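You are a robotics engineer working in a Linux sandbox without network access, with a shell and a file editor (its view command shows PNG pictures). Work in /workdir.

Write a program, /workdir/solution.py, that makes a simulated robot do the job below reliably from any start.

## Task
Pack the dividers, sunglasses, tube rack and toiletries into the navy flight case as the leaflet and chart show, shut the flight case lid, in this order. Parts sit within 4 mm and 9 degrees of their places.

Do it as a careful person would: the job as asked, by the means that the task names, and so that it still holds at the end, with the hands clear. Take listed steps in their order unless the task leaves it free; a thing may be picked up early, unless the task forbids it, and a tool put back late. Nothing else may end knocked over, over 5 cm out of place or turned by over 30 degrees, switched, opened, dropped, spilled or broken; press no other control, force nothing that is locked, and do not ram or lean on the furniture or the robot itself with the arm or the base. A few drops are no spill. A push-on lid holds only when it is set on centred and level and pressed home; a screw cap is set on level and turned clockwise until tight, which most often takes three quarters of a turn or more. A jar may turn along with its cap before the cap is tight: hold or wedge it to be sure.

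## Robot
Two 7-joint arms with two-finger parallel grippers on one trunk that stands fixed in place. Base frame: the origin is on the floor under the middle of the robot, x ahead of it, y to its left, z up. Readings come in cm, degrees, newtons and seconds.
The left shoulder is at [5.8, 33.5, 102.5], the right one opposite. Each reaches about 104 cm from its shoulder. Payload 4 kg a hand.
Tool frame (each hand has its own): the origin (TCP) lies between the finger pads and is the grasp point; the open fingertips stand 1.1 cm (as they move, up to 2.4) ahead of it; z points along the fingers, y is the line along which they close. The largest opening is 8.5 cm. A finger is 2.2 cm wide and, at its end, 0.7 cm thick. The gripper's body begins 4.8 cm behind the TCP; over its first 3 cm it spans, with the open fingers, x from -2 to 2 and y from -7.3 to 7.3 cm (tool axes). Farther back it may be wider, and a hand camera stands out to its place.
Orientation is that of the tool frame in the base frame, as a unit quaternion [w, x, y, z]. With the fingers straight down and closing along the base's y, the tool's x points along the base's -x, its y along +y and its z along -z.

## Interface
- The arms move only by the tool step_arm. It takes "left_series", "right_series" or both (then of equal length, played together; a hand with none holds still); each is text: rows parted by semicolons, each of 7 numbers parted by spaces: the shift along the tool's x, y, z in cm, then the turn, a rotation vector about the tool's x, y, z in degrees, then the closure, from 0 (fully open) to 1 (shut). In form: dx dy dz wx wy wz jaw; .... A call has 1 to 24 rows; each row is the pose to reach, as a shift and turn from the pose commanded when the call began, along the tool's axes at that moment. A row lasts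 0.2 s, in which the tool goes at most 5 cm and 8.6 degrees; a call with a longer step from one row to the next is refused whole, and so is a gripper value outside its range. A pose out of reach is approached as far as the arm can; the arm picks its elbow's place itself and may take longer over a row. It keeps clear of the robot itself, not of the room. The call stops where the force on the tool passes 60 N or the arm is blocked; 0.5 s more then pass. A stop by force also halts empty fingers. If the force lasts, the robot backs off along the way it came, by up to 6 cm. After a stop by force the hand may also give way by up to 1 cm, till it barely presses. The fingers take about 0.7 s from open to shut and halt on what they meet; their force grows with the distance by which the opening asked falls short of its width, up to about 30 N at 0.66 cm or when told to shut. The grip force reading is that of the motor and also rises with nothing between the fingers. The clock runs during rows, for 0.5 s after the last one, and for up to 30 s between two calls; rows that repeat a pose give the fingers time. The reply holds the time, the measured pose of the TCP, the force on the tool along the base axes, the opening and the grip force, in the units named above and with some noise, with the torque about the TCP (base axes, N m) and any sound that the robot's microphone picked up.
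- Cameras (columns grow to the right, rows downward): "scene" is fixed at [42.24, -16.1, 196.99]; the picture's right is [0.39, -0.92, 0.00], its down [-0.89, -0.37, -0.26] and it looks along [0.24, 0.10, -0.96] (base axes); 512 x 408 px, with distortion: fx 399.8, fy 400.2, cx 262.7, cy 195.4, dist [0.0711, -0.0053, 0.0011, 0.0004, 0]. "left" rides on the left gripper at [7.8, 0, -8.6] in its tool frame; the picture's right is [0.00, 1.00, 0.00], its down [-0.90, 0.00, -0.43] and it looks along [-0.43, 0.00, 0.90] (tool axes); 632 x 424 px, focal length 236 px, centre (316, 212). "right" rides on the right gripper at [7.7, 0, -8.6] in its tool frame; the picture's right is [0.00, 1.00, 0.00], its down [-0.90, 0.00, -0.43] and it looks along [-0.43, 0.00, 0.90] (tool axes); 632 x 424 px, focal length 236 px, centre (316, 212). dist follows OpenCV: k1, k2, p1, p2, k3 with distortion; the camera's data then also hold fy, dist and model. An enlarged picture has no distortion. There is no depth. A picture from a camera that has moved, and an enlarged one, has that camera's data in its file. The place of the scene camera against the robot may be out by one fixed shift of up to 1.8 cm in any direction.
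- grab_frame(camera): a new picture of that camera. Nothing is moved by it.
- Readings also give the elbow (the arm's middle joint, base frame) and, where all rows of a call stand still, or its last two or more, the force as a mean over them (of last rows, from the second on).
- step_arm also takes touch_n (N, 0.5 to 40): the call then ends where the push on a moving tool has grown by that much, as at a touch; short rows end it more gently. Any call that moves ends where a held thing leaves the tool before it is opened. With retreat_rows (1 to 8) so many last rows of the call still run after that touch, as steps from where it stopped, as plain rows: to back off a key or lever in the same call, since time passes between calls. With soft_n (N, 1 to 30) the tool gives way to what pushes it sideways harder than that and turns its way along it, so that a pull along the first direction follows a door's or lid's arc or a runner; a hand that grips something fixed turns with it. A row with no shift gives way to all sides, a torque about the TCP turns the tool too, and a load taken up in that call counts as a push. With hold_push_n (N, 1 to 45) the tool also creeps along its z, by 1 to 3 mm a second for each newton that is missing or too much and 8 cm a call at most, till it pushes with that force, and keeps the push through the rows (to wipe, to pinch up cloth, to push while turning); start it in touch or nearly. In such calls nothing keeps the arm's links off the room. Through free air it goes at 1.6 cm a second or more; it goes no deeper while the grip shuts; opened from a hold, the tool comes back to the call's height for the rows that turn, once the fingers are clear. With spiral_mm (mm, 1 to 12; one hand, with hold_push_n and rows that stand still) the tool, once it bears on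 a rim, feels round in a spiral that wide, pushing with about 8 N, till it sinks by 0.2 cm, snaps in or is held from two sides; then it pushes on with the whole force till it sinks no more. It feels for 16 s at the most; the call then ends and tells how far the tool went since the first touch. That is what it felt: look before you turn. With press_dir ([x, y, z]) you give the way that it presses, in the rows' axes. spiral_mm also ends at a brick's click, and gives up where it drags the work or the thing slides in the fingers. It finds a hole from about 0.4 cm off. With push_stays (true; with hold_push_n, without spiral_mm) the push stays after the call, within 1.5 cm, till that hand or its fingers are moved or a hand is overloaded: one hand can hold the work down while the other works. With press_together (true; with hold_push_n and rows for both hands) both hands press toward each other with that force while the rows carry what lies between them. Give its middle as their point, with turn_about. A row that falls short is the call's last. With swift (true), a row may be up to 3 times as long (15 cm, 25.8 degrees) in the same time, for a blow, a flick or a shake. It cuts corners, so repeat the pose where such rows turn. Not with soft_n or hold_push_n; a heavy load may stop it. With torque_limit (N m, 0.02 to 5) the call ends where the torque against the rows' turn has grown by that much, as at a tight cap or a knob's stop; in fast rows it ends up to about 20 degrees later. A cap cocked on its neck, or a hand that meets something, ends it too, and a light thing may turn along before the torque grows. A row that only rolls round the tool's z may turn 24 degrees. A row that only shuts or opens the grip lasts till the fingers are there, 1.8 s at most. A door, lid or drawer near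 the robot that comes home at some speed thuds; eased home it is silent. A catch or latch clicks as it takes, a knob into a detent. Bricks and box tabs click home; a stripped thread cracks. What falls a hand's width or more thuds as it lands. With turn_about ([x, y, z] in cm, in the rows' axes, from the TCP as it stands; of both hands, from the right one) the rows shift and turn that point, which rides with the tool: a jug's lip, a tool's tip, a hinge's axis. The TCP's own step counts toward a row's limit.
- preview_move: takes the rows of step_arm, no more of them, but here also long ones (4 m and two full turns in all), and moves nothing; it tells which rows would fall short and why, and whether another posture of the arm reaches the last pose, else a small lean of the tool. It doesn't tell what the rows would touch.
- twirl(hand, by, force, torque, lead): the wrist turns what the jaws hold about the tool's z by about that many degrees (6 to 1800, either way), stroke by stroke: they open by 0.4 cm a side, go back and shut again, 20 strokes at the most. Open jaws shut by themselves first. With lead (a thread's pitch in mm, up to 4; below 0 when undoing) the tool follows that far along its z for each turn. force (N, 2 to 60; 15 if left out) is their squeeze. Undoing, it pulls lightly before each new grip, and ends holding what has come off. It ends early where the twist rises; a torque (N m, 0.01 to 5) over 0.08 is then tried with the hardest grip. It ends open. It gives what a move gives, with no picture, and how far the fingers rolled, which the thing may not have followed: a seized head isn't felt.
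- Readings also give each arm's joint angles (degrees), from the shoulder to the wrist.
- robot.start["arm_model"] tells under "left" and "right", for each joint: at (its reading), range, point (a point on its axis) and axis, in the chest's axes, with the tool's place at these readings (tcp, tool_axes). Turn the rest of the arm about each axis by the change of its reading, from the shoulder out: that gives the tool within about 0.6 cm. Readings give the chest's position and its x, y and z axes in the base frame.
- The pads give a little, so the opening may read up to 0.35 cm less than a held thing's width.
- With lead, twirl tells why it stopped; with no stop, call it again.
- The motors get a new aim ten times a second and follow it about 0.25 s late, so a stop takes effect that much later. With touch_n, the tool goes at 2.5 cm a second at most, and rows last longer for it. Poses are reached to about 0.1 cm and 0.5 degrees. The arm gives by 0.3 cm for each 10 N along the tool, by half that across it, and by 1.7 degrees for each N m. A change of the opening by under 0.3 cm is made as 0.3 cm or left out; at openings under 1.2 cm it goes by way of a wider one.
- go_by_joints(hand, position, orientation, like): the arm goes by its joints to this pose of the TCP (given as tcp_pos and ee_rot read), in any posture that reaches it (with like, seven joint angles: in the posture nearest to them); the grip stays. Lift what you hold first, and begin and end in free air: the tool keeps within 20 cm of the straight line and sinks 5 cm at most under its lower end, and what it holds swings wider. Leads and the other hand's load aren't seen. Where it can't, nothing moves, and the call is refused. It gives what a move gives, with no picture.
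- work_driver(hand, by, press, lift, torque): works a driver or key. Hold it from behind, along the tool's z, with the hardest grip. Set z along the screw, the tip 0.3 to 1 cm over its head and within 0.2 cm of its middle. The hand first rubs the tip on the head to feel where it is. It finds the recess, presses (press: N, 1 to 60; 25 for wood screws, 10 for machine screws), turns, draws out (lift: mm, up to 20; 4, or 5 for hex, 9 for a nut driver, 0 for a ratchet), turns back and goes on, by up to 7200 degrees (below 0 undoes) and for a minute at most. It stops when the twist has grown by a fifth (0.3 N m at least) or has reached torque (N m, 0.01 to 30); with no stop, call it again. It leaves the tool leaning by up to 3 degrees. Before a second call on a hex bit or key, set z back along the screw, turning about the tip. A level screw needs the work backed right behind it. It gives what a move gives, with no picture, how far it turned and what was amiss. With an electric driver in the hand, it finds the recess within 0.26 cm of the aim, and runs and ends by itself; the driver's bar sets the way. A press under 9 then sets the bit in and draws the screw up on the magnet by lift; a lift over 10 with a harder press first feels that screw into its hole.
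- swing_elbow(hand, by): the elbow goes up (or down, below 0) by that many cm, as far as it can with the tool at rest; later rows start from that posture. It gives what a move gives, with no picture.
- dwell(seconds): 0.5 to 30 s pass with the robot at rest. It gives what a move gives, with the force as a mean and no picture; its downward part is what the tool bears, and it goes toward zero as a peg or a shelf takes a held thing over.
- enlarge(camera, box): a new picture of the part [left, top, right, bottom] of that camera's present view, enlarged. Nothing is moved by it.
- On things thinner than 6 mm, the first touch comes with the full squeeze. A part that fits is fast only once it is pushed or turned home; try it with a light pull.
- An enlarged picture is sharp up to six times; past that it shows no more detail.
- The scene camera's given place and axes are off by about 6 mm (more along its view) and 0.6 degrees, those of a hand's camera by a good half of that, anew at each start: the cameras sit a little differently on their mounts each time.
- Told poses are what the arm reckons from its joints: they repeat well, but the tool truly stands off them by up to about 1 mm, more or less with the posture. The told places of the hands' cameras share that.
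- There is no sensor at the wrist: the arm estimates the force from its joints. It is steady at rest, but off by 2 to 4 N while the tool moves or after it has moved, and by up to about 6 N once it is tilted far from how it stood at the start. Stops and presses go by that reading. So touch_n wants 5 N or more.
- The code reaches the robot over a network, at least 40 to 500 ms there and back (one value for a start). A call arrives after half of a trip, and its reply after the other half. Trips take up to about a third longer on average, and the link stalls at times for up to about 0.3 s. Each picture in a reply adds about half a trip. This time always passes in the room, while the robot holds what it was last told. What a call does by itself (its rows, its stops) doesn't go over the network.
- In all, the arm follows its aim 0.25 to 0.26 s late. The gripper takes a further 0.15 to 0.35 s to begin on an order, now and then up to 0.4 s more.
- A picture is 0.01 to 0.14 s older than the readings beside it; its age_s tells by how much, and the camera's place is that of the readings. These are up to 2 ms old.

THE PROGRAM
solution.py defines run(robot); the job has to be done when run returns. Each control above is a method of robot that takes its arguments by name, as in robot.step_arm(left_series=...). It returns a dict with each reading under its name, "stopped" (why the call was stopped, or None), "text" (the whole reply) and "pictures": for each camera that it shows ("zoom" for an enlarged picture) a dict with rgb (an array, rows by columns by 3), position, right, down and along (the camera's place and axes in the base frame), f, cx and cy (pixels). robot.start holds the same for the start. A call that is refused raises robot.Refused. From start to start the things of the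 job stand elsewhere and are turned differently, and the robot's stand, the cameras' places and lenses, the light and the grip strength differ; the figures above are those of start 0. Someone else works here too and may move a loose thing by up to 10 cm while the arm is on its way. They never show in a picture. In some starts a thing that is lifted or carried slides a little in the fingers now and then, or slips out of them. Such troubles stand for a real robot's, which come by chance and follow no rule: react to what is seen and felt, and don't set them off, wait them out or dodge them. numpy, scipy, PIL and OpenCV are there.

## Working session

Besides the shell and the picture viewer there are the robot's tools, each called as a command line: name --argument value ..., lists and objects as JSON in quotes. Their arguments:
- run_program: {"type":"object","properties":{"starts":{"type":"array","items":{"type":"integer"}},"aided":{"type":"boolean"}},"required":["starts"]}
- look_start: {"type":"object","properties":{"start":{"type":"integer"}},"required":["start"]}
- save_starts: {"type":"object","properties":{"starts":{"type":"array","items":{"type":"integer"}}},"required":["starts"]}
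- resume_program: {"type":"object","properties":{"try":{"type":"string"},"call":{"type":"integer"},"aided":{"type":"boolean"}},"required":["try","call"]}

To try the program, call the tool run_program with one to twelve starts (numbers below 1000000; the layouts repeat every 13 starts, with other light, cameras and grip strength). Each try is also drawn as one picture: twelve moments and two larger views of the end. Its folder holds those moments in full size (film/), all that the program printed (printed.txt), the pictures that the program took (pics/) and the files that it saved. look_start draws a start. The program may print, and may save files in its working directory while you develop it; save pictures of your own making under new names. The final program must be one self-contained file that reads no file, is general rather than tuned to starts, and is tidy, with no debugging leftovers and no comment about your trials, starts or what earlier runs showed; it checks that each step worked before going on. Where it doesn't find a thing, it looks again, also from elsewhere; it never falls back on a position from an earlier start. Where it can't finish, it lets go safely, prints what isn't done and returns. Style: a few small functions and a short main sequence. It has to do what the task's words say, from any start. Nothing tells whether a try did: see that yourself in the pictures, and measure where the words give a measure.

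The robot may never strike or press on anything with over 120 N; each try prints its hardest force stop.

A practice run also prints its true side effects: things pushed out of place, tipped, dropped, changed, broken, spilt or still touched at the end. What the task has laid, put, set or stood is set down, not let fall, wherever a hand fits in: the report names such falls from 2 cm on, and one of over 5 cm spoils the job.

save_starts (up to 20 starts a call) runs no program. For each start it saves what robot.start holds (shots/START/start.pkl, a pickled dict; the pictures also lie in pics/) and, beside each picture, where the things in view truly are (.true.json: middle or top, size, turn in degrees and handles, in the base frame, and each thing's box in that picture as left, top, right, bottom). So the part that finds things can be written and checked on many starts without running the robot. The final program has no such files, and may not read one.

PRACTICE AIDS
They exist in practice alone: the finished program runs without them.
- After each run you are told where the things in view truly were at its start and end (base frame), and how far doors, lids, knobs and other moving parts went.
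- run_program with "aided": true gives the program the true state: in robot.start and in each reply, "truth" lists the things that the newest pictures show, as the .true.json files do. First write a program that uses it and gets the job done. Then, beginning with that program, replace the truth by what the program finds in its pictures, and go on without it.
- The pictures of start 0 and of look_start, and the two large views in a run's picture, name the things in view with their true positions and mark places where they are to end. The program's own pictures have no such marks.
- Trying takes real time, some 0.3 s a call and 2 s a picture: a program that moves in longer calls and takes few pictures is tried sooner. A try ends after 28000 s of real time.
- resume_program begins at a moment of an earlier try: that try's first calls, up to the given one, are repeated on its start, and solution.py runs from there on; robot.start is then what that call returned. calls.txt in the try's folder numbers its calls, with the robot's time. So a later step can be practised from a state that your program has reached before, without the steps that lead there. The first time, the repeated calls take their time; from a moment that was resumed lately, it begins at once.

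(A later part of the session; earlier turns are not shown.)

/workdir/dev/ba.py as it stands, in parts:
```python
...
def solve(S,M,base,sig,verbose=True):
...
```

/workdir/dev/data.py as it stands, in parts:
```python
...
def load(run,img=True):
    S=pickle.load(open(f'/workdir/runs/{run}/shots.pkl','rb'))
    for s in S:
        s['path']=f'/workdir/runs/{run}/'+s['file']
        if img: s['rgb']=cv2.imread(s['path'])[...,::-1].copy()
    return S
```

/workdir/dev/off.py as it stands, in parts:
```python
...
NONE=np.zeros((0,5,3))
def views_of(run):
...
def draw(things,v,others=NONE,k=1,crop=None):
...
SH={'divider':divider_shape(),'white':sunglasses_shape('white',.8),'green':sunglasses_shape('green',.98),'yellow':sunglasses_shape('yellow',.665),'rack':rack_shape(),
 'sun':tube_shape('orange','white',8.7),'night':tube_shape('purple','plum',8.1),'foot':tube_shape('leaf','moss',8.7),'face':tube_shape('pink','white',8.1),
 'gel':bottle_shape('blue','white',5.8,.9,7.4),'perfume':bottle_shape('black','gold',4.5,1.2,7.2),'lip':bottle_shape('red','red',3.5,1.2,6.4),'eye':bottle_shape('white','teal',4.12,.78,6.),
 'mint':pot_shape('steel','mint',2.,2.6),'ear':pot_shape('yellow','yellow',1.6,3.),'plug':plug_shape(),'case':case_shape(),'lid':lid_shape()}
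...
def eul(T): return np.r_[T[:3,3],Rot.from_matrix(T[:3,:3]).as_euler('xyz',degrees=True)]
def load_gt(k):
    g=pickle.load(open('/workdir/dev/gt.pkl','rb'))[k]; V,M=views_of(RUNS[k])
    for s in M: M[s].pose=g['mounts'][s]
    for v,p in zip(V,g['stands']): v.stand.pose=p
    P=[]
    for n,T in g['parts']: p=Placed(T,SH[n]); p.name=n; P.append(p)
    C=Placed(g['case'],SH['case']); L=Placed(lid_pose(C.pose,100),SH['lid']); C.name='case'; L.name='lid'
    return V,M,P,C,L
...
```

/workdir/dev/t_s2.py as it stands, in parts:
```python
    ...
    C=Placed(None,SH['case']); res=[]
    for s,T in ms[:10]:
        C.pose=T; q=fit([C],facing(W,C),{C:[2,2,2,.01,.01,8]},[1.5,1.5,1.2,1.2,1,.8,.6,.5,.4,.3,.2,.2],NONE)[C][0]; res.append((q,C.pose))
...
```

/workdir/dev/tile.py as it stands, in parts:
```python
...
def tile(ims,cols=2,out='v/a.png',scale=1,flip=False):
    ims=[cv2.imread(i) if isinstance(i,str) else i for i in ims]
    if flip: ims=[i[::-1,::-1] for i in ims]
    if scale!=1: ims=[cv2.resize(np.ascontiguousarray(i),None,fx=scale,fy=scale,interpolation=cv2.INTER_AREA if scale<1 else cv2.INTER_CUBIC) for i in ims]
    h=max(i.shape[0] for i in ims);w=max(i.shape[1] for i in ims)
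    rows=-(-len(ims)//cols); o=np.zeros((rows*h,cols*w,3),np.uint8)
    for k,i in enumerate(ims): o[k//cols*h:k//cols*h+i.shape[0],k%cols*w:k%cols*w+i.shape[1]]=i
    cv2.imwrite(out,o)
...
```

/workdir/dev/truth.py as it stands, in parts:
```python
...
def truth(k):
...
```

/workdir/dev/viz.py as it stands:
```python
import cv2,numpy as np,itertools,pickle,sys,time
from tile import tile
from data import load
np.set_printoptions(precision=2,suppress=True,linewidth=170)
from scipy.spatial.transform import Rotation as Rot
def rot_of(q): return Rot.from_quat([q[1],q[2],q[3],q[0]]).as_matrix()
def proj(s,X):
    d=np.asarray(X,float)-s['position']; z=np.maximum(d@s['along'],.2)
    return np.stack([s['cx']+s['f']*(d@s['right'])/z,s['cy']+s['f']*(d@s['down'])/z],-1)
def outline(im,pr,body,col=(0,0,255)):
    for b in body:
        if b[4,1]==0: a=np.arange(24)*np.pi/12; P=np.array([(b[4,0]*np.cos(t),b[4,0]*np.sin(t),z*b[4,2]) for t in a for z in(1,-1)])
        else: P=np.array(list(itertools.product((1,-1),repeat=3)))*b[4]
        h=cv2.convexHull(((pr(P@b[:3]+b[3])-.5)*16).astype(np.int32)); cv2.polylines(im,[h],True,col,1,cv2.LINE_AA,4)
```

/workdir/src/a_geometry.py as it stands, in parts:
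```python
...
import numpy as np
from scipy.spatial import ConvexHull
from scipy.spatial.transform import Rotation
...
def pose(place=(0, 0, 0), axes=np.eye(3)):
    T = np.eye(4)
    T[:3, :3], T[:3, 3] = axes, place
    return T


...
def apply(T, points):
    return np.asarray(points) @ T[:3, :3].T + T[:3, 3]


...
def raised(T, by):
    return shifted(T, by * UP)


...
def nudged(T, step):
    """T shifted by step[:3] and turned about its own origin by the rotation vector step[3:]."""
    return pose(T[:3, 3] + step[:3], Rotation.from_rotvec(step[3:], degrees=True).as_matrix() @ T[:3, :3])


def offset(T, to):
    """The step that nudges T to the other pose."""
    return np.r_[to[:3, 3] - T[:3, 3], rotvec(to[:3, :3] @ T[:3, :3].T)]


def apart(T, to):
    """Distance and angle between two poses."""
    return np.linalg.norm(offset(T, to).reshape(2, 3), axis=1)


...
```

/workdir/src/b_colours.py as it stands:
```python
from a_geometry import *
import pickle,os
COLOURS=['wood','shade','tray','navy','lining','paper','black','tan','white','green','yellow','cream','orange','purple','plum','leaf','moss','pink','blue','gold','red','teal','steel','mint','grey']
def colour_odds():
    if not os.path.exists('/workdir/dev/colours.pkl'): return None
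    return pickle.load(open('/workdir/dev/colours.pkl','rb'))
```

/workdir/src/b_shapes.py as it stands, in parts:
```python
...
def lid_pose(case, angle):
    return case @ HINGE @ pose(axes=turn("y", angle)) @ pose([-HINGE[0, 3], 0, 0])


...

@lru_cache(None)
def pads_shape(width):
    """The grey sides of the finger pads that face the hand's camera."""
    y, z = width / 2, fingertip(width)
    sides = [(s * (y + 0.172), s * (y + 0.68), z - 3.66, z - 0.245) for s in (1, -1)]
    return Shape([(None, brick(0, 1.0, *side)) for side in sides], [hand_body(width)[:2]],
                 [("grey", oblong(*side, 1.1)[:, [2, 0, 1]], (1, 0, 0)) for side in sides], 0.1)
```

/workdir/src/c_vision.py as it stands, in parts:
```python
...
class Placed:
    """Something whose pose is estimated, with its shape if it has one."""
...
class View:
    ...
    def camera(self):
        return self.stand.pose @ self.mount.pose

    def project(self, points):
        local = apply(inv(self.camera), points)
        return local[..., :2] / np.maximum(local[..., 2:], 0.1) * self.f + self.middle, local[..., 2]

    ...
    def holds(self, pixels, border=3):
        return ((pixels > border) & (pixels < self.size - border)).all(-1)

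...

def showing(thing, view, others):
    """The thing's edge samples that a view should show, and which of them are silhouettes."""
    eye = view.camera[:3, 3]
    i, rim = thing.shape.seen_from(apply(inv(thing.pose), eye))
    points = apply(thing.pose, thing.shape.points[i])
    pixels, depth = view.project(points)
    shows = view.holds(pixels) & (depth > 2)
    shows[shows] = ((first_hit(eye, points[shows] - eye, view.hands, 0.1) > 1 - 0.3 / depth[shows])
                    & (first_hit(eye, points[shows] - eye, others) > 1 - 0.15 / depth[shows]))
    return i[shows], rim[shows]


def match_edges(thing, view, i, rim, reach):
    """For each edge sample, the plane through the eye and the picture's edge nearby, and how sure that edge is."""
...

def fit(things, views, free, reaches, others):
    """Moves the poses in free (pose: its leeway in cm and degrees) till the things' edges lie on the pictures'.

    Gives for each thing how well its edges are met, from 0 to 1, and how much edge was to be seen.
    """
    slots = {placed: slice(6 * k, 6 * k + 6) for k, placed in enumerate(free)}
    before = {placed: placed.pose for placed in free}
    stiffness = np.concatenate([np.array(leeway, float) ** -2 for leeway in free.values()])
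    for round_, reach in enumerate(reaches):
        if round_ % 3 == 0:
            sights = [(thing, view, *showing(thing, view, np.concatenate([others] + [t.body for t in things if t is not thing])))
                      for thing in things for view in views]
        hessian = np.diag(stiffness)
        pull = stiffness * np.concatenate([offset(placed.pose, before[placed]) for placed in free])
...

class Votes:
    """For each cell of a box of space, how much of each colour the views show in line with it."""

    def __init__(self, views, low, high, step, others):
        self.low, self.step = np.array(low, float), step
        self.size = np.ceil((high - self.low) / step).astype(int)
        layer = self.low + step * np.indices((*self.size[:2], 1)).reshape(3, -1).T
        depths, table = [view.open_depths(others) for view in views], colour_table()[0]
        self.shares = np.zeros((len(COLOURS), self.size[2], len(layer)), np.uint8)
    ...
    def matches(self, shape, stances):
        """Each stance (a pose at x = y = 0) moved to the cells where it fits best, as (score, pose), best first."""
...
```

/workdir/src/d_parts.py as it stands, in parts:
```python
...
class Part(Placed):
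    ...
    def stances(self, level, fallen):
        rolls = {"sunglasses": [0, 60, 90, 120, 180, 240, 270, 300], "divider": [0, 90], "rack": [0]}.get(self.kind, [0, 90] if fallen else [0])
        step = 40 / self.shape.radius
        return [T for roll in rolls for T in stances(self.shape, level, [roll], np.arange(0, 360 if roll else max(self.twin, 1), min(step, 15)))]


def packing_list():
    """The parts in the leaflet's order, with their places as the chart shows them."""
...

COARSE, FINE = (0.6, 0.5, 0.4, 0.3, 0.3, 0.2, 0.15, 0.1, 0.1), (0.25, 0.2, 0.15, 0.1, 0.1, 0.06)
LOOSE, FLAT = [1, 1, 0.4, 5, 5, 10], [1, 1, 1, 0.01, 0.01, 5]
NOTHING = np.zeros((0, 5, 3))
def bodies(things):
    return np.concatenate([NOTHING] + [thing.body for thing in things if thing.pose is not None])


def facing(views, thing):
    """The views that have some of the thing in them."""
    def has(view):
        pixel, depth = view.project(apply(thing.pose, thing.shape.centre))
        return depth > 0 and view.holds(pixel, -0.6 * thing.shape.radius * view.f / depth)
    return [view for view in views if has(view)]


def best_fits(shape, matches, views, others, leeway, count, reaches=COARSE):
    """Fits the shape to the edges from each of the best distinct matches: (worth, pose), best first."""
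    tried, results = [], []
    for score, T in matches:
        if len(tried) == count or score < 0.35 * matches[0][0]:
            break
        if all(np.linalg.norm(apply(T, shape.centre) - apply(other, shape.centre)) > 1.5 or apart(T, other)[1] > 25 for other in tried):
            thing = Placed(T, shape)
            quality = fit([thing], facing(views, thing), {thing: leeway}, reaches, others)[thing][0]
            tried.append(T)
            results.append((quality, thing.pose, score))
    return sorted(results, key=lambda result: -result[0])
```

```bash
cd /workdir/src; python - <<'E'
s=open('c_vision.py').read()
a=s.index('    slots = {placed'); b=s.index('class Votes')
s=s[:a]+'''    slots = {placed: np.arange(6 * k, 6 * k + 6) for k, placed in enumerate(free)}
    before = {placed: placed.pose for placed in free}
    stiffness = np.concatenate([np.array(leeway, float) ** -2 for leeway in free.values()])
    for round_, reach in enumerate(reaches):
        if round_ % 3 == 0:
            blocks = {thing: np.concatenate([others] + [t.body for t in things if t is not thing]) for thing in things}
            sights = [(thing, view, *showing(thing, view, blocks[thing])) for thing in things for view in facing(views, thing)]
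        met, terms = {thing: np.zeros(2) for thing in things}, []
        for thing, view, i, rim in (sight for sight in sights if len(sight[2]) > 3):
            points, normals, sure, pixel = match_edges(thing, view, i, rim, reach)
            miss = (normals * (points - view.camera[:3, 3])).sum(1)
            length, noise = thing.shape.length[i], np.hypot(0.03, 0.7 * pixel)
            met[thing] += length @ (sure * np.exp(-0.5 * (miss / (1.5 * noise)) ** 2)), length.sum()
            columns, slopes = [np.zeros(0, int)], [np.zeros((len(i), 0))]
            for placed, sign, frame in ((thing, 1, np.eye(4)), (view.stand, -1, np.eye(4)), (view.mount, -1, view.stand.pose)):
                if placed in slots:
                    n, arm = normals @ frame[:3, :3], apply(inv(frame), points) - placed.pose[:3, 3]
                    columns.append(slots[placed])
                    slopes.append(sign * np.c_[n, np.radians(np.cross(arm, n))])
            terms.append((np.concatenate(columns), np.hstack(slopes), miss, sure * length / noise ** 2, noise))
        home, step = np.concatenate([offset(placed.pose, before[placed]) for placed in free]), np.zeros(len(stiffness))
        for width in (0.8, 0.5, 0.4, 0.3):
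            hessian, pull = np.diag(stiffness), stiffness * home
            for columns, slopes, miss, weight, noise in terms:
                weighted = slopes.T * (weight / (1 + ((miss + slopes @ step[columns]) / np.maximum(width * reach, 0.6 * noise)) ** 2))
                hessian[np.ix_(columns, columns)] += weighted @ slopes
                pull[columns] -= weighted @ miss
            step = np.linalg.solve(hessian, pull)
        for placed, slot in slots.items():
            placed.pose = nudged(placed.pose, step[slot])
    return {thing: (good / (total + 3), total) for thing, (good, total) in met.items()}


'''+s[b:]
d=open('d_parts.py').read()
a=d.index('def facing'); b=d.index('def best_fits')
s=s.replace('def showing(',d[a:b]+'def showing(')
open('d_parts.py','w').write((d[:a]+d[b:]).replace('facing(views, thing)','views'))
open('c_vision.py','w').write(s)
E
cd ../dev; sed -i 's/for s,T in ms\[:10\]/for s,T in ms[:3]/' t_s2.py; python t_s2.py | grep '^  '
cat > t_s3.py <<'E'
from off import *
CAL=pickle.load(open('cal.pkl','rb')); parts=packing_list(); short=['divider']*3+['white','green','yellow','rack','sun','night','foot','face','gel','perfume','lip','eye','plug','ear','mint']
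out={}
for k in map(int,sys.argv[1:]):
    V,M=views_of(RUNS[k]); W=[v for v in V if v.name in('tile',)]; t0=time.time()
    for s in M: M[s].pose=CAL[k]['mounts'][s]
    C=Placed(CAL[k]['case'],SH['case']); L=Placed(lid_pose(C.pose,100),SH['lid']); occ=bodies([C,L]); z=C.pose[2,3]
    vo=Votes(W,[44,-62,z+.2],[104,58,z+9.5],.4,occ); t1=time.time(); Tr=truth(k); out[k]={}
    for p,n in list(zip(parts,short))[2:]:
        ta=time.time(); ms=vo.matches(p.shape,p.stances(z+.2,False)); tb=time.time()
        res=best_fits(p.shape,ms,W,occ,LOOSE,8 if p.shape.radius>7 else 4); out[k][n]=res
        def err(T):
            c=apply(T,p.shape.centre); d=[np.linalg.norm(c-t['centre']) for t in Tr if t['short']==n]; return min(d) if d else -1
        print(k,'%8s'%n,' '.join('[%.2f %.2f e%.1f]'%(q,s,err(T)) for q,T,s in res[:5]),'%.1f %.1f'%(tb-ta,time.time()-tb))
    print('votes',t1-t0)
E
python t_s3.py 0 4
```

```text
    [0.64 0.65 0.46] [67.93  5.01 73.75  0.02] [-0.1  -0.45 -0.09 -0.61  0.07 -0.38] [-0.09  0.03  0.22  0.07 -0.1  -0.01] [0.85 1.88 0.67]
    [0.55 0.78 0.6 ] [68.   14.98 74.07 -0.03] [ 0.09 -0.02 -0.03 -0.02 -0.12 -0.02] [ 0.12 -0.   -0.59 -0.16  0.14 -0.33] [0.65 1.78 0.69]
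    [0.59 0.67 0.66] [73.2  15.1  73.74  0.1 ] [-0.03 -0.01  0.19  0.21  0.02  0.02] [ 0.25 -0.04 -0.05 -0.15 -0.36  0.09] [0.67 1.59 0.6 ]
    [0.61 0.67 0.74] [68.01 -0.02 73.82  0.05] [ 0.05  0.04  0.11  0.05 -0.19  0.02] [-0.09  0.04  0.09  0.04  0.04 -0.11] [0.72 2.04 0.68]
    [0.61 0.75 0.71] [68.    9.95 73.9   0.06] [ 0.04 -0.02  0.   -0.01 -0.08 -0.04] [-0.   -0.02  0.05 -0.02 -0.05  0.  ] [0.64 1.83 0.64]
    [0.63 0.73 0.68] [68.09  4.92 73.84  0.  ] [-0.1   0.08  0.11  0.07  0.14  0.04] [-0.07  0.1   0.18  0.08  0.05  0.  ] [0.7  1.95 0.71]
    [0.62 0.75 0.51] [67.93  4.94 74.11 -0.02] [-0.02  0.07 -0.01 -0.06  0.04  0.13] [ 0.09 -0.08 -0.19 -0.15 -0.06  0.04] [0.66 2.05 0.74]
    [0.64 0.55 0.71] [68.17  4.9  73.84 -0.09] [-0.98 -0.28  0.66 -0.45  0.65 -0.6 ] [ 0.03  0.08  0.09 -0.07 -0.11  0.22] [0.71 1.85 0.65]
    [0.61 0.58 0.72] [68.22 -0.09 73.87  0.07] [ 0.22  0.    0.15  0.01 -0.16  0.  ] [-0.03  0.11 -0.04 -0.01  0.15 -0.04] [0.6  1.96 0.78]
    [0.6  0.71 0.61] [68.08  4.95 73.93  0.1 ] [-0.02 -0.1   0.15 -0.11  0.04 -0.16] [ 0.05  0.03  0.15  0.    0.   -0.11] [0.65 1.89 0.7 ]
    [0.61 0.53 0.73] [68.04 -0.05 73.73 -0.02] [ 0.1   0.04  0.03  0.16 -0.22  0.02] [-0.1   0.25 -0.01  0.24  0.04  0.29] [0.7  2.07 0.72]
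    [0.61 0.76 0.75] [67.96  9.97 73.96  0.04] [ 0.04 -0.02  0.02 -0.03 -0.11 -0.  ] [ 0.   -0.03 -0.01  0.01 -0.05  0.02] [0.65 1.8  0.7 ]
    [0.58 0.75 0.74] [67.88 -5.14 73.84 -0.13] [-0.09 -0.02  0.14 -0.18 -0.02  0.16] [ 0.07 -0.08  0.02 -0.17 -0.34 -0.05] [0.63 1.88 0.65]
0  divider [0.66 0.47 e0.1] [0.57 0.58 e0.3] [0.54 0.43 e0.1] [0.45 0.38 e1.9] [0.33 0.48 e2.8] 0.1 0.4
0    white [0.68 0.24 e0.2] [0.52 0.24 e1.5] [0.33 0.22 e2.4] [0.18 0.21 e84.2] [0.15 0.21 e80.8] 0.5 1.0
0    green [0.33 0.23 e0.5] [0.31 0.24 e1.0] [0.31 0.25 e0.7] [0.26 0.24 e1.2] [0.25 0.24 e1.2] 0.5 1.0
0   yellow [0.67 0.34 e0.3] [0.33 0.25 e0.3] [0.33 0.26 e0.7] [0.31 0.23 e0.8] [0.30 0.30 e1.5] 0.5 1.1
0     rack [0.81 0.14 e0.3] [0.81 0.16 e0.3] [0.81 0.15 e0.3] [0.51 0.14 e4.4] [0.23 0.13 e7.3] 0.0 1.2
0      sun [0.42 0.24 e0.1] [0.41 0.24 e0.1] [0.40 0.22 e0.2] [0.21 0.22 e0.5] 0.0 0.1
0    night [0.67 0.42 e0.3] [0.67 0.43 e0.3] [0.54 0.44 e0.3] [0.53 0.45 e0.4] 0.0 0.3
0     foot [0.53 0.28 e0.5] [0.53 0.27 e0.5] [0.49 0.28 e0.5] [0.34 0.26 e0.5] 0.0 0.2
0     face [0.69 0.29 e0.4] [0.68 0.25 e0.4] [0.68 0.26 e0.4] [0.50 0.23 e0.4] 0.0 0.2
0      gel [0.63 0.24 e0.3] [0.04 0.11 e22.7] 0.0 0.1
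0  perfume [0.59 0.32 e0.2] [0.16 0.15 e52.2] 0.0 0.1
0      lip [0.73 0.48 e0.2] 0.0 0.0
0      eye [0.80 0.42 e0.2] 0.0 0.0
0     plug [0.56 0.40 e-1.0] [0.41 0.41 e-1.0] [0.26 0.42 e-1.0] [0.24 0.40 e-1.0] 0.0 0.3
0      ear [0.74 0.65 e-1.0] [0.21 0.38 e-1.0] [0.18 0.26 e-1.0] [0.12 0.23 e-1.0] 0.0 0.2
0     mint [0.42 0.36 e0.3] 0.0 0.1
votes 1.7174983024597168
4  divider [0.70 0.47 e0.4] [0.58 0.59 e0.2] [0.50 0.45 e0.2] [0.50 0.43 e1.7] [0.49 0.41 e1.7] 0.1 0.4
4    white [0.66 0.23 e0.1] [0.44 0.20 e0.1] [0.30 0.17 e0.1] [0.29 0.22 e1.4] [0.28 0.18 e0.1] 0.4 1.1
4    green [0.31 0.23 e0.4] [0.29 0.23 e0.8] [0.28 0.25 e1.7] [0.26 0.21 e0.4] [0.25 0.21 e1.0] 0.4 0.9
4   yellow [0.21 0.19 e2.9] [0.10 0.16 e13.5] [0.09 0.17 e38.9] [0.09 0.18 e39.0] [0.07 0.17 e38.8] 0.4 1.0
4     rack [0.78 0.15 e0.0] [0.78 0.14 e0.0] [0.49 0.13 e4.4] [0.20 0.11 e3.3] [0.15 0.12 e1.7] 0.0 1.2
4      sun [0.48 0.17 e0.1] [0.46 0.18 e0.1] [0.46 0.18 e0.2] [0.43 0.15 e0.5] 0.0 0.1
4    night [0.68 0.40 e0.2] [0.67 0.40 e0.2] [0.50 0.41 e0.2] [0.49 0.41 e0.2] 0.0 0.3
4     foot [0.51 0.47 e0.2] [0.49 0.45 e0.2] [0.48 0.46 e0.2] [0.48 0.44 e0.2] 0.0 0.2
4     face [0.48 0.31 e0.1] [0.48 0.34 e0.1] [0.48 0.30 e0.1] [0.35 0.29 e0.1] 0.0 0.2
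4      gel [0.64 0.17 e0.1] [0.25 0.09 e49.9] [0.08 0.10 e24.3] [0.02 0.08 e22.0] 0.0 0.1
4  perfume [0.63 0.40 e0.1] [0.20 0.14 e61.4] 0.0 0.1
4      lip [0.64 0.51 e0.1] [0.24 0.24 e36.7] [0.24 0.21 e38.6] 0.0 0.1
4      eye [0.76 0.40 e0.1] 0.0 0.1
4     plug [0.31 0.49 e-1.0] [0.30 0.50 e-1.0] [0.22 0.50 e-1.0] [0.14 0.48 e-1.0] 0.0 0.3
4      ear [0.75 0.53 e-1.0] [0.43 0.31 e-1.0] [0.21 0.36 e-1.0] [0.16 0.22 e-1.0] 0.0 0.1
4     mint [0.41 0.37 e0.1] 0.0 0.0
votes 1.7167384624481201
```

```bash
cd /workdir/dev; cat > t_pad.py <<'E'
from off import *
CAL=pickle.load(open('cal.pkl','rb')); ims=[]
for k,sd in ((0,'left'),(0,'right'),(1,'right'),(6,'right'),(7,'left'),(10,'left')):
    V,M=views_of(RUNS[k]); v=[v for v in V if v.name=='pads' and v.side==sd][0]; v.hands=NONE; v.mount.pose=CAL[k]['mounts'][sd]
    print(k,sd,offset(CAMERA,v.mount.pose)); ims.append(draw([Placed(v.stand.pose,pads_shape(2.38))],v))
tile(ims,3,'../v/a.png')
E
python t_pad.py
```

```text
0 left [ 0.15  0.21 -0.08 -0.49 -0.06 -0.09]
0 right [-0.43  0.15  0.09  0.02 -0.28  0.09]
1 right [ 0.11 -0.23 -0.83 -0.06 -0.04 -0.45]
6 right [-0.    0.   -0.74 -0.02  0.03 -0.25]
7 left [-0.73  0.26  0.91  0.11 -0.02 -0.45]
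10 left [-0.29 -0.19 -0.09  0.63 -0.08 -0.28]
```

View /workdir/v/a.png

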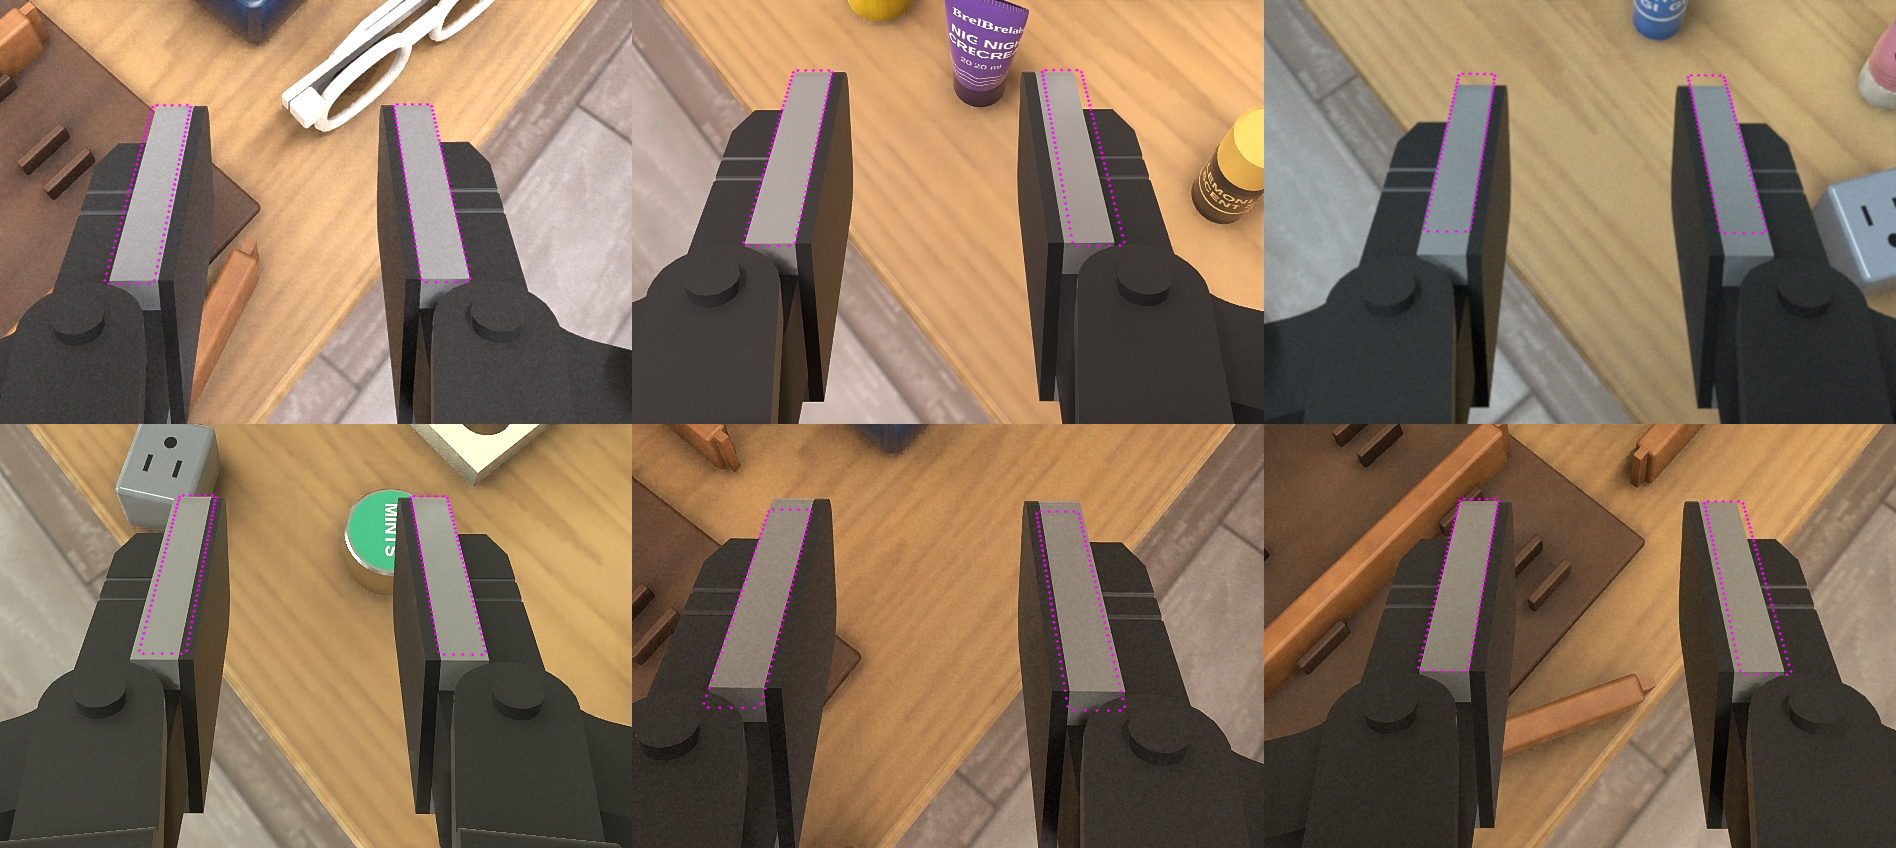

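```bash
cd /workdir/dev; cat > t_s4.py <<'E'
from off import *
G=pickle.load(open('gt.pkl','rb')); out={}
for k in sorted(RUNS):
    V,M,P,C,L=load_gt(k); W=[v for v in V if v.name in('tile','case')]; t0=time.time()
    told={v.side:inv(v.stand.told)@v.stand.toldcam for v in V}
    for v in V: v.stand.pose=v.stand.told; v.mount.pose=CAMERA.copy()
    T0=[p.pose for p in P]; C.pose=raised(C.pose,.3); cam={m:[.35]*3+[.4]*3 for m in M.values()}
    q=fit([C],W,{C:[2,2,2,.01,.01,8],**cam},[1,.8,.6,.5,.5,.4,.4,.3,.3,.2,.2,.15],NONE)
    a=eul(C.pose)[[0,1,2,5]]; m1=[m.pose for m in M.values()]
    q=fit([C]+P,W,{C:[2,2,2,.01,.01,8],**cam,**{p:[1,1,1,.3,.3,5] for p in P},**{v.stand:[.04]*3+[.05]*3 for v in W}},[.4,.3,.3,.2,.2,.15,.1,.1,.1],bodies([L]))
    E=np.array([p.pose[:3,3]-T[:3,3] for p,T in zip(P,T0)])
    print(k,a,eul(C.pose)[[0,1,2,5]],round(q[C][0],2),np.median(E,0),np.median(abs(E),0),*[offset(CAMERA,m.pose) for m in M.values()],'%.1f'%(time.time()-t0))
    out[k]=dict(case=C.pose,mounts={s:m.pose for s,m in M.items()},stands=[v.stand.pose for v in V],parts=[(p.name,p.pose) for p in P])
print([offset(CAMERA,t) for t in told.values()])
pickle.dump(out,open('cal.pkl','wb'))
E
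python t_s4.py
```

```text
0 [67.93  4.99 73.75  0.04] [67.99  4.97 73.92  0.07] 0.66 [ 0.01 -0.02 -0.05] [0.02 0.03 0.05] [ 0.21  0.26 -0.2  -0.46  0.04 -0.1 ] [-0.34  0.16 -0.05 -0.   -0.25  0.09] 2.6
1 [67.94 14.85 73.74  0.21] [68.03 14.83 73.95  0.06] 0.61 [ 0.01 -0.08 -0.04] [0.01 0.08 0.04] [-0.14 -0.19  0.11  0.07 -0.03 -0.17] [ 0.   -0.21 -0.21  0.05 -0.25 -0.14] 2.2
2 [73.21 15.07 73.74  0.07] [73.08 14.97 73.94  0.03] 0.66 [ 0.08  0.01 -0.04] [0.08 0.04 0.05] [-0.05  0.2  -0.14  0.05  0.36 -0.1 ] [ 0.07 -0.41  0.11  0.08  0.12 -0.16] 2.3
3 [68.   -0.06 73.77  0.08] [68.04 -0.03 74.01 -0.01] 0.63 [ 0.03 -0.03  0.02] [0.03 0.04 0.06] [-0.38 -0.24  0.23 -0.22 -0.04  0.27] [ 0.04  0.05  0.28  0.05 -0.12  0.37] 2.5
4 [68.01  9.95 73.88  0.07] [68.05  9.94 74.    0.04] 0.63 [ 0.05 -0.    0.02] [0.05 0.03 0.06] [ 0.14  0.05  0.34  0.08 -0.4  -0.15] [ 0.2  -0.14 -0.51  0.1  -0.13 -0.09] 2.7
5 [68.12  5.01 73.88 -0.07] [68.1   4.96 73.98 -0.03] 0.67 [ 0.08 -0.02 -0.01] [0.08 0.02 0.03] [ 0.02 -0.18  0.05 -0.16  0.06 -0.28] [ 0.3  -0.22 -0.12 -0.04  0.16  0.22] 2.9
6 [67.95  4.95 74.15 -0.01] [67.97  4.91 74.04 -0.02] 0.68 [-0.05 -0.03  0.07] [0.05 0.03 0.07] [ 0.18  0.13  0.27  0.06 -0.04 -0.03] [-0.18  0.08 -0.62  0.11  0.17 -0.27] 2.8
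7 [68.22  4.89 73.85 -0.05] [68.13  4.92 73.99 -0.02] 0.65 [ 0.08 -0.03  0.02] [0.08 0.03 0.03] [-0.61  0.37  0.76  0.19 -0.1  -0.4 ] [-0.15 -0.24  0.47  0.27 -0.08  0.16] 2.6
8 [68.23 -0.11 73.83  0.07] [68.17 -0.07 73.98  0.03] 0.64 [ 0.15 -0.07  0.03] [0.15 0.07 0.04] [ 0.08 -0.1   0.52 -0.07 -0.35  0.43] [-0.18  0.08  0.23  0.62 -0.08  0.02] 2.9
9 [68.11  4.96 73.93  0.13] [68.09  4.94 73.99  0.1 ] 0.63 [ 0.12 -0.01  0.  ] [0.12 0.02 0.04] [ 0.01 -0.25 -0.08  0.13 -0.18 -0.3 ] [ 0.1   0.07  0.19 -0.13 -0.27  0.03] 2.7
10 [68.01 -0.01 73.66 -0.01] [68.03 -0.06 73.94  0.01] 0.64 [ 0.01 -0.03 -0.05] [0.02 0.03 0.05] [-0.23 -0.24 -0.15  0.5  -0.02 -0.27] [ 0.56  0.17 -0.62  0.29  0.16  0.12] 3.0
11 [67.95  9.97 73.93  0.05] [67.99  9.97 73.99  0.01] 0.63 [-0.02  0.03  0.  ] [0.04 0.03 0.04] [ 0.42  0.1  -0.12  0.03 -0.39 -0.1 ] [-0.   -0.2   0.23  0.24 -0.19  0.07] 3.1
12 [67.84 -5.14 73.8  -0.14] [67.92 -5.11 73.95  0.01] 0.62 [-0.1  -0.06 -0.03] [0.1  0.06 0.03] [ 0.24  0.01  0.12 -0.03 -0.53  0.27] [-0.17 -0.16  0.85  0.01 -0.34 -0.  ] 2.6
[array([-0.04, -0.05,  0.09, -0.12, -0.03,  0.06]), array([ 0.01,  0.04, -0.04, -0.12,  0.09,  0.09])]
```

```bash
cd /workdir/dev; cp gt.pkl gt_old.pkl; cp cal.pkl gt.pkl; python - <<'E'
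s=open('/workdir/src/b_shapes.py').read()
s=s[:s.index('@lru_cache(None)\ndef pads_shape')].rstrip()+'\n'
open('/workdir/src/b_shapes.py','w').write(s)
E
cat > t_s5.py <<'E'
from off import *
ims=[]
for k in (0,4):
    V,M,P,C,L=load_gt(k); W=[v for v in V if v.name=='tile']; occ=bodies([C,L])
    for p in P:
        if p.name in('green','mint','sun'):
            r=fit([p],W,{p:LOOSE},COARSE,occ); print(p.name,r[p],eul(p.pose))
            vs=[v for v in W if v.holds(v.project(apply(p.pose,p.shape.centre))[0],25)][:3]
            ims+=[draw([p],v,occ,crop=300) for v in vs]+[np.zeros((300,300,3),np.uint8)]*(3-len(vs))
tile(ims,6,'../v/a.png')
E
python t_s5.py
```

```text
green (np.float64(0.694509785314386), np.float64(429.0383039490397)) [ 71.71  31.89  74.56   1.63  -0.07 -91.54]
sun (np.float64(0.409220276097918), np.float64(54.33379546478139)) [ 54.19 -35.24  74.03   1.18  -2.65  10.88]
mint (np.float64(0.4348858883508023), np.float64(125.73153540249629)) [ 62.74 -45.88  73.91  -0.51  -0.36 -15.46]
green (np.float64(0.6568876493289307), np.float64(427.7394481163989)) [ 70.54  34.89  74.63   1.77  -0.13 -87.36]
sun (np.float64(0.5905500594586901), np.float64(30.754220532726443)) [ 49.55 -32.5   71.7    0.34   0.28  61.44]
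mint (np.float64(0.4434813084969323), np.float64(80.22480900686213)) [ 56.92 -32.    74.04   1.51   0.38 -95.49]
```

View /workdir/v/a.png

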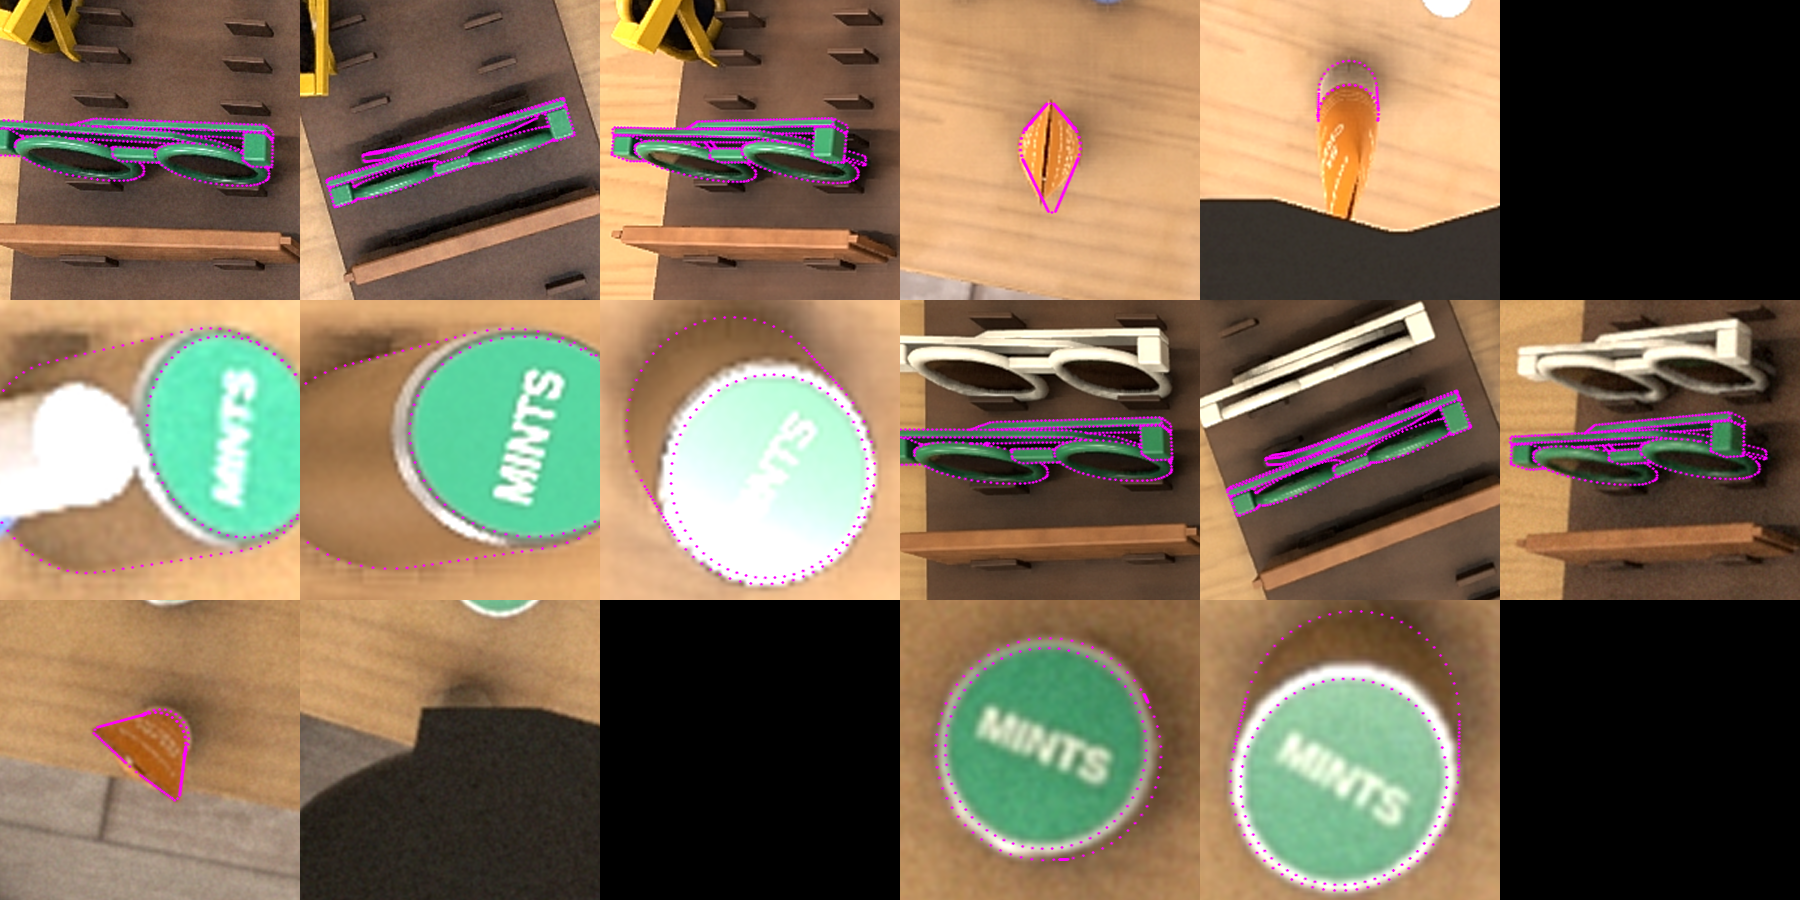

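```bash
cd /workdir/src; python - <<'E'
s=open('c_vision.py').read()
s=s.replace('''def fit(things, views, free, reaches, others):
    """Moves the poses in free (pose: its leeway in cm and degrees) till the things' edges lie on the pictures'.
''','''def springs(placed, leeway, frame=None):
    """What holds a pose near its estimate, given its leeway along and about the axes of a frame (its own, or another)."""
    frame = placed.pose if frame is None else frame
    lever = np.eye(6)
    lever[:3, 3:] = np.radians(np.cross(np.eye(3), frame[:3, 3] - placed.pose[:3, 3])).T
    scaled = np.kron(np.eye(2), frame[:3, :3].T) @ lever / np.array(leeway, float)[:, None]
    return {placed: scaled.T @ scaled}


def fit(things, views, free, reaches, others):
    """Moves the poses in free (each with its springs) till the things' edges lie on the pictures'.
''')
s=s.replace("stiffness = np.concatenate([np.array(leeway, float) ** -2 for leeway in free.values()])","stiffness = block_diag(*free.values())")
s=s.replace("hessian, pull = np.diag(stiffness), stiffness * home","hessian, pull = stiffness.copy(), stiffness @ home")
open('c_vision.py','w').write(s)
s=open('a_geometry.py').read()
s=s.replace("from scipy.spatial import ConvexHull","from scipy.linalg import block_diag\nfrom scipy.spatial import ConvexHull")
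open('a_geometry.py','w').write(s)
s=open('d_parts.py').read()
a=s.index('def best_fits')
s=s[:a]+'''def best_fits(shape, matches, views, others, leeway, count):
    """Fits the shape to the edges from each of the best distinct matches; gives (quality, pose), best first."""
    def fitted(T, reaches):
        thing = Placed(T, shape)
        return fit([thing], views, springs(thing, leeway), reaches, others)[thing][0], thing.pose

    def distinct(ranked, most):
        kept = []
        for score, T in ranked:
            if len(kept) < most and score >= 0.35 * ranked[0][0] and not any(alike(shape, T, other, 1.5, 25) for other in kept):
                kept.append(T)
        return kept

    rough = sorted((fitted(T, COARSE[:3]) for T in distinct(matches, count)), key=lambda result: -result[0])
    return sorted((fitted(T, COARSE) for T in distinct(rough, 5)), key=lambda result: -result[0])


def alike(shape, T, other, distance, angle):
    return np.linalg.norm(apply(T, shape.centre) - apply(other, shape.centre)) < distance and apart(T, other)[1] < angle
'''
s=s.replace("COARSE, FINE = (0.6, 0.5, 0.4, 0.3, 0.3, 0.2, 0.15, 0.1, 0.1)","COARSE, FINE = (0.7, 0.5, 0.3, 0.3, 0.2, 0.1)").replace("[1, 1, 0.4, 5, 5, 10], [1, 1, 1, 0.01, 0.01, 5]","[1, 1, 0.3, 3, 3, 10], [2, 2, 2, 0.01, 0.01, 8]")
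open('d_parts.py','w').write(s)
E
cd ../dev; cat > t_s3.py <<'E'
from off import *
parts=packing_list(); short=['divider']*3+['white','green','yellow','rack','sun','night','foot','face','gel','perfume','lip','eye','plug','ear','mint']
out={}
for k in map(int,sys.argv[1:]):
    V,M,P,C,L=load_gt(k); W=[v for v in V if v.name in('tile',)]; t0=time.time()
    occ=bodies([C,L]); z=C.pose[2,3]
    vo=Votes(W,[44,-62,z+.2],[104,58,z+9.5],.4,occ); t1=time.time(); Tr=truth(k); out[k]=[]; line=''
    for p,n in list(zip(parts,short))[2:]:
        ms=vo.matches(p.shape,p.stances(z+.2,False))
        res=best_fits(p.shape,ms,W,occ,LOOSE,24 if p.shape.radius>7 else 6)
        def err(T):
            c=apply(T,p.shape.centre); d=[np.linalg.norm(c-t['centre']) for t in Tr if t['short']==n]; return min(d) if d else -1
        keep=[]
        for q,T in res:
            if not any(alike(p.shape,T,o,3,200) for _,o in keep): keep.append((q,T))
        m=3 if n=='divider' else 1; out[k]+=[(n,T,q) for q,T in keep[:m]]
        line+=' %s:'%n[:4]+','.join('%.2f'%q+('' if err(T)<.6 else '(e%.1f)'%err(T)) for q,T in keep[:m])+('/%.2f'%keep[m][0] if len(keep)>m else '')
    print(k,line,'%.0f'%(time.time()-t0),flush=True)
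    pickle.dump(out[k],open('found%d.pkl'%k,'wb'))
E
export OMP_NUM_THREADS=1 OPENBLAS_NUM_THREADS=1; python t_s3.py 0 1 2 3 4 5 6 > o1 & python t_s3.py 7 8 9 10 11 12 > o2; wait; cat o1 o2
```

```text
0  divi:0.68,0.60,0.53 whit:0.69 gree:0.69 yell:0.70 rack:0.84/0.53 sun:0.39 nigh:0.68 foot:0.53 face:0.72 gel:0.66 perf:0.62 lip:0.73 eye:0.84 plug:0.57 ear:0.75 mint:0.43 11
1  divi:0.65,0.65,0.63/0.43 whit:0.66 gree:0.62 yell:0.62 rack:0.81/0.50 sun:0.57 nigh:0.65 foot:0.57 face:0.44 gel:0.61 perf:0.58 lip:0.69/0.27 eye:0.75 plug:0.50 ear:0.84 mint:0.44 9
2  divi:0.62,0.60,0.47/0.37 whit:0.32(e0.7)/0.19 gree:0.66 yell:0.70 rack:0.83/0.50 sun:0.59 nigh:0.71 foot:0.64 face:0.54 gel:0.76 perf:0.70 lip:0.72 eye:0.73 plug:0.55 ear:0.76/0.37 mint:0.45 11
3  divi:0.62,0.59,0.58/0.38 whit:0.65 gree:0.64 yell:0.65 rack:0.33(e32.4)/0.31 sun:0.53 nigh:0.67 foot:0.60 face:0.46 gel:0.68 perf:0.61 lip:0.74 eye:0.61 plug:0.37/0.18 ear:0.79 mint:0.46/0.24 9
4  divi:0.71,0.59,0.51 whit:0.67 gree:0.66 yell:0.23(e2.5)/0.22 rack:0.82/0.51 sun:0.48 nigh:0.69 foot:0.53 face:0.50 gel:0.67/0.35 perf:0.66 lip:0.72 eye:0.78 plug:0.31 ear:0.74/0.43 mint:0.43 10
5  divi:0.71,0.65,0.65 whit:0.73 gree:0.68 yell:0.74 rack:0.86/0.55 sun:0.66 nigh:0.70 foot:0.62 face:0.60 gel:0.78 perf:0.73 lip:0.82 eye:0.82 plug:0.46 ear:0.66/0.21 mint:0.44 9
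6  divi:0.69,0.65,0.60 whit:0.71 gree:0.70 yell:0.34(e1.8) rack:0.86/0.55 sun:0.59 nigh:0.66 foot:0.74 face:0.63 gel:0.72 perf:0.61 lip:0.77 eye:0.86 plug:0.53 ear:0.84/0.39 mint:0.47 10
7  divi:0.68,0.67,0.63 whit:0.71 gree:0.68 yell:0.65 rack:0.83/0.51 sun:0.65 nigh:0.63 foot:0.52 face:0.62 gel:0.65 perf:0.64 lip:0.80 eye:0.75 plug:0.64 ear:0.72 mint:0.43 11
8  divi:0.69,0.67,0.62 whit:0.71 gree:0.66 yell:0.33/0.31 rack:0.82/0.52 sun:0.58 nigh:0.67 foot:0.66 face:0.52 gel:0.64 perf:0.65 lip:0.73/0.41 eye:0.71 plug:0.36 ear:0.78 mint:0.42 10
9  divi:0.57,0.44,0.31(e4.8) whit:0.48/0.12 gree:0.65 yell:0.68/0.33 rack:0.78/0.50 sun:0.56 nigh:0.68 foot:0.57 face:0.46 gel:0.70 perf:0.62 lip:0.76/0.43 eye:0.63 plug:0.58 ear:0.74/0.28 mint:0.40 10
10  divi:0.64,0.53,0.48/0.42 whit:0.69 gree:0.69 yell:0.72 rack:0.79/0.51 sun:0.58 nigh:0.59 foot:0.69 face:0.63 gel:0.75 perf:0.55 lip:0.51 eye:0.69 plug:0.60 ear:0.79 mint:0.46 10
11  divi:0.70,0.59,0.52 whit:0.28(e1.9)/0.18 gree:0.32 yell:0.68/0.27 rack:0.82/0.49 sun:0.64 nigh:0.61 foot:0.54 face:0.51 gel:0.70 perf:0.54 lip:0.79 eye:0.70 plug:0.45 ear:0.79 mint:0.45/0.22 9
12  divi:0.62,0.60,0.57/0.35 whit:0.57 gree:0.63 yell:0.61 rack:0.84/0.52 sun:0.53 nigh:0.70 foot:0.79 face:0.65 gel:0.65 perf:0.64 lip:0.75 eye:0.68 plug:0.53 ear:0.74 mint:0.43 11
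```

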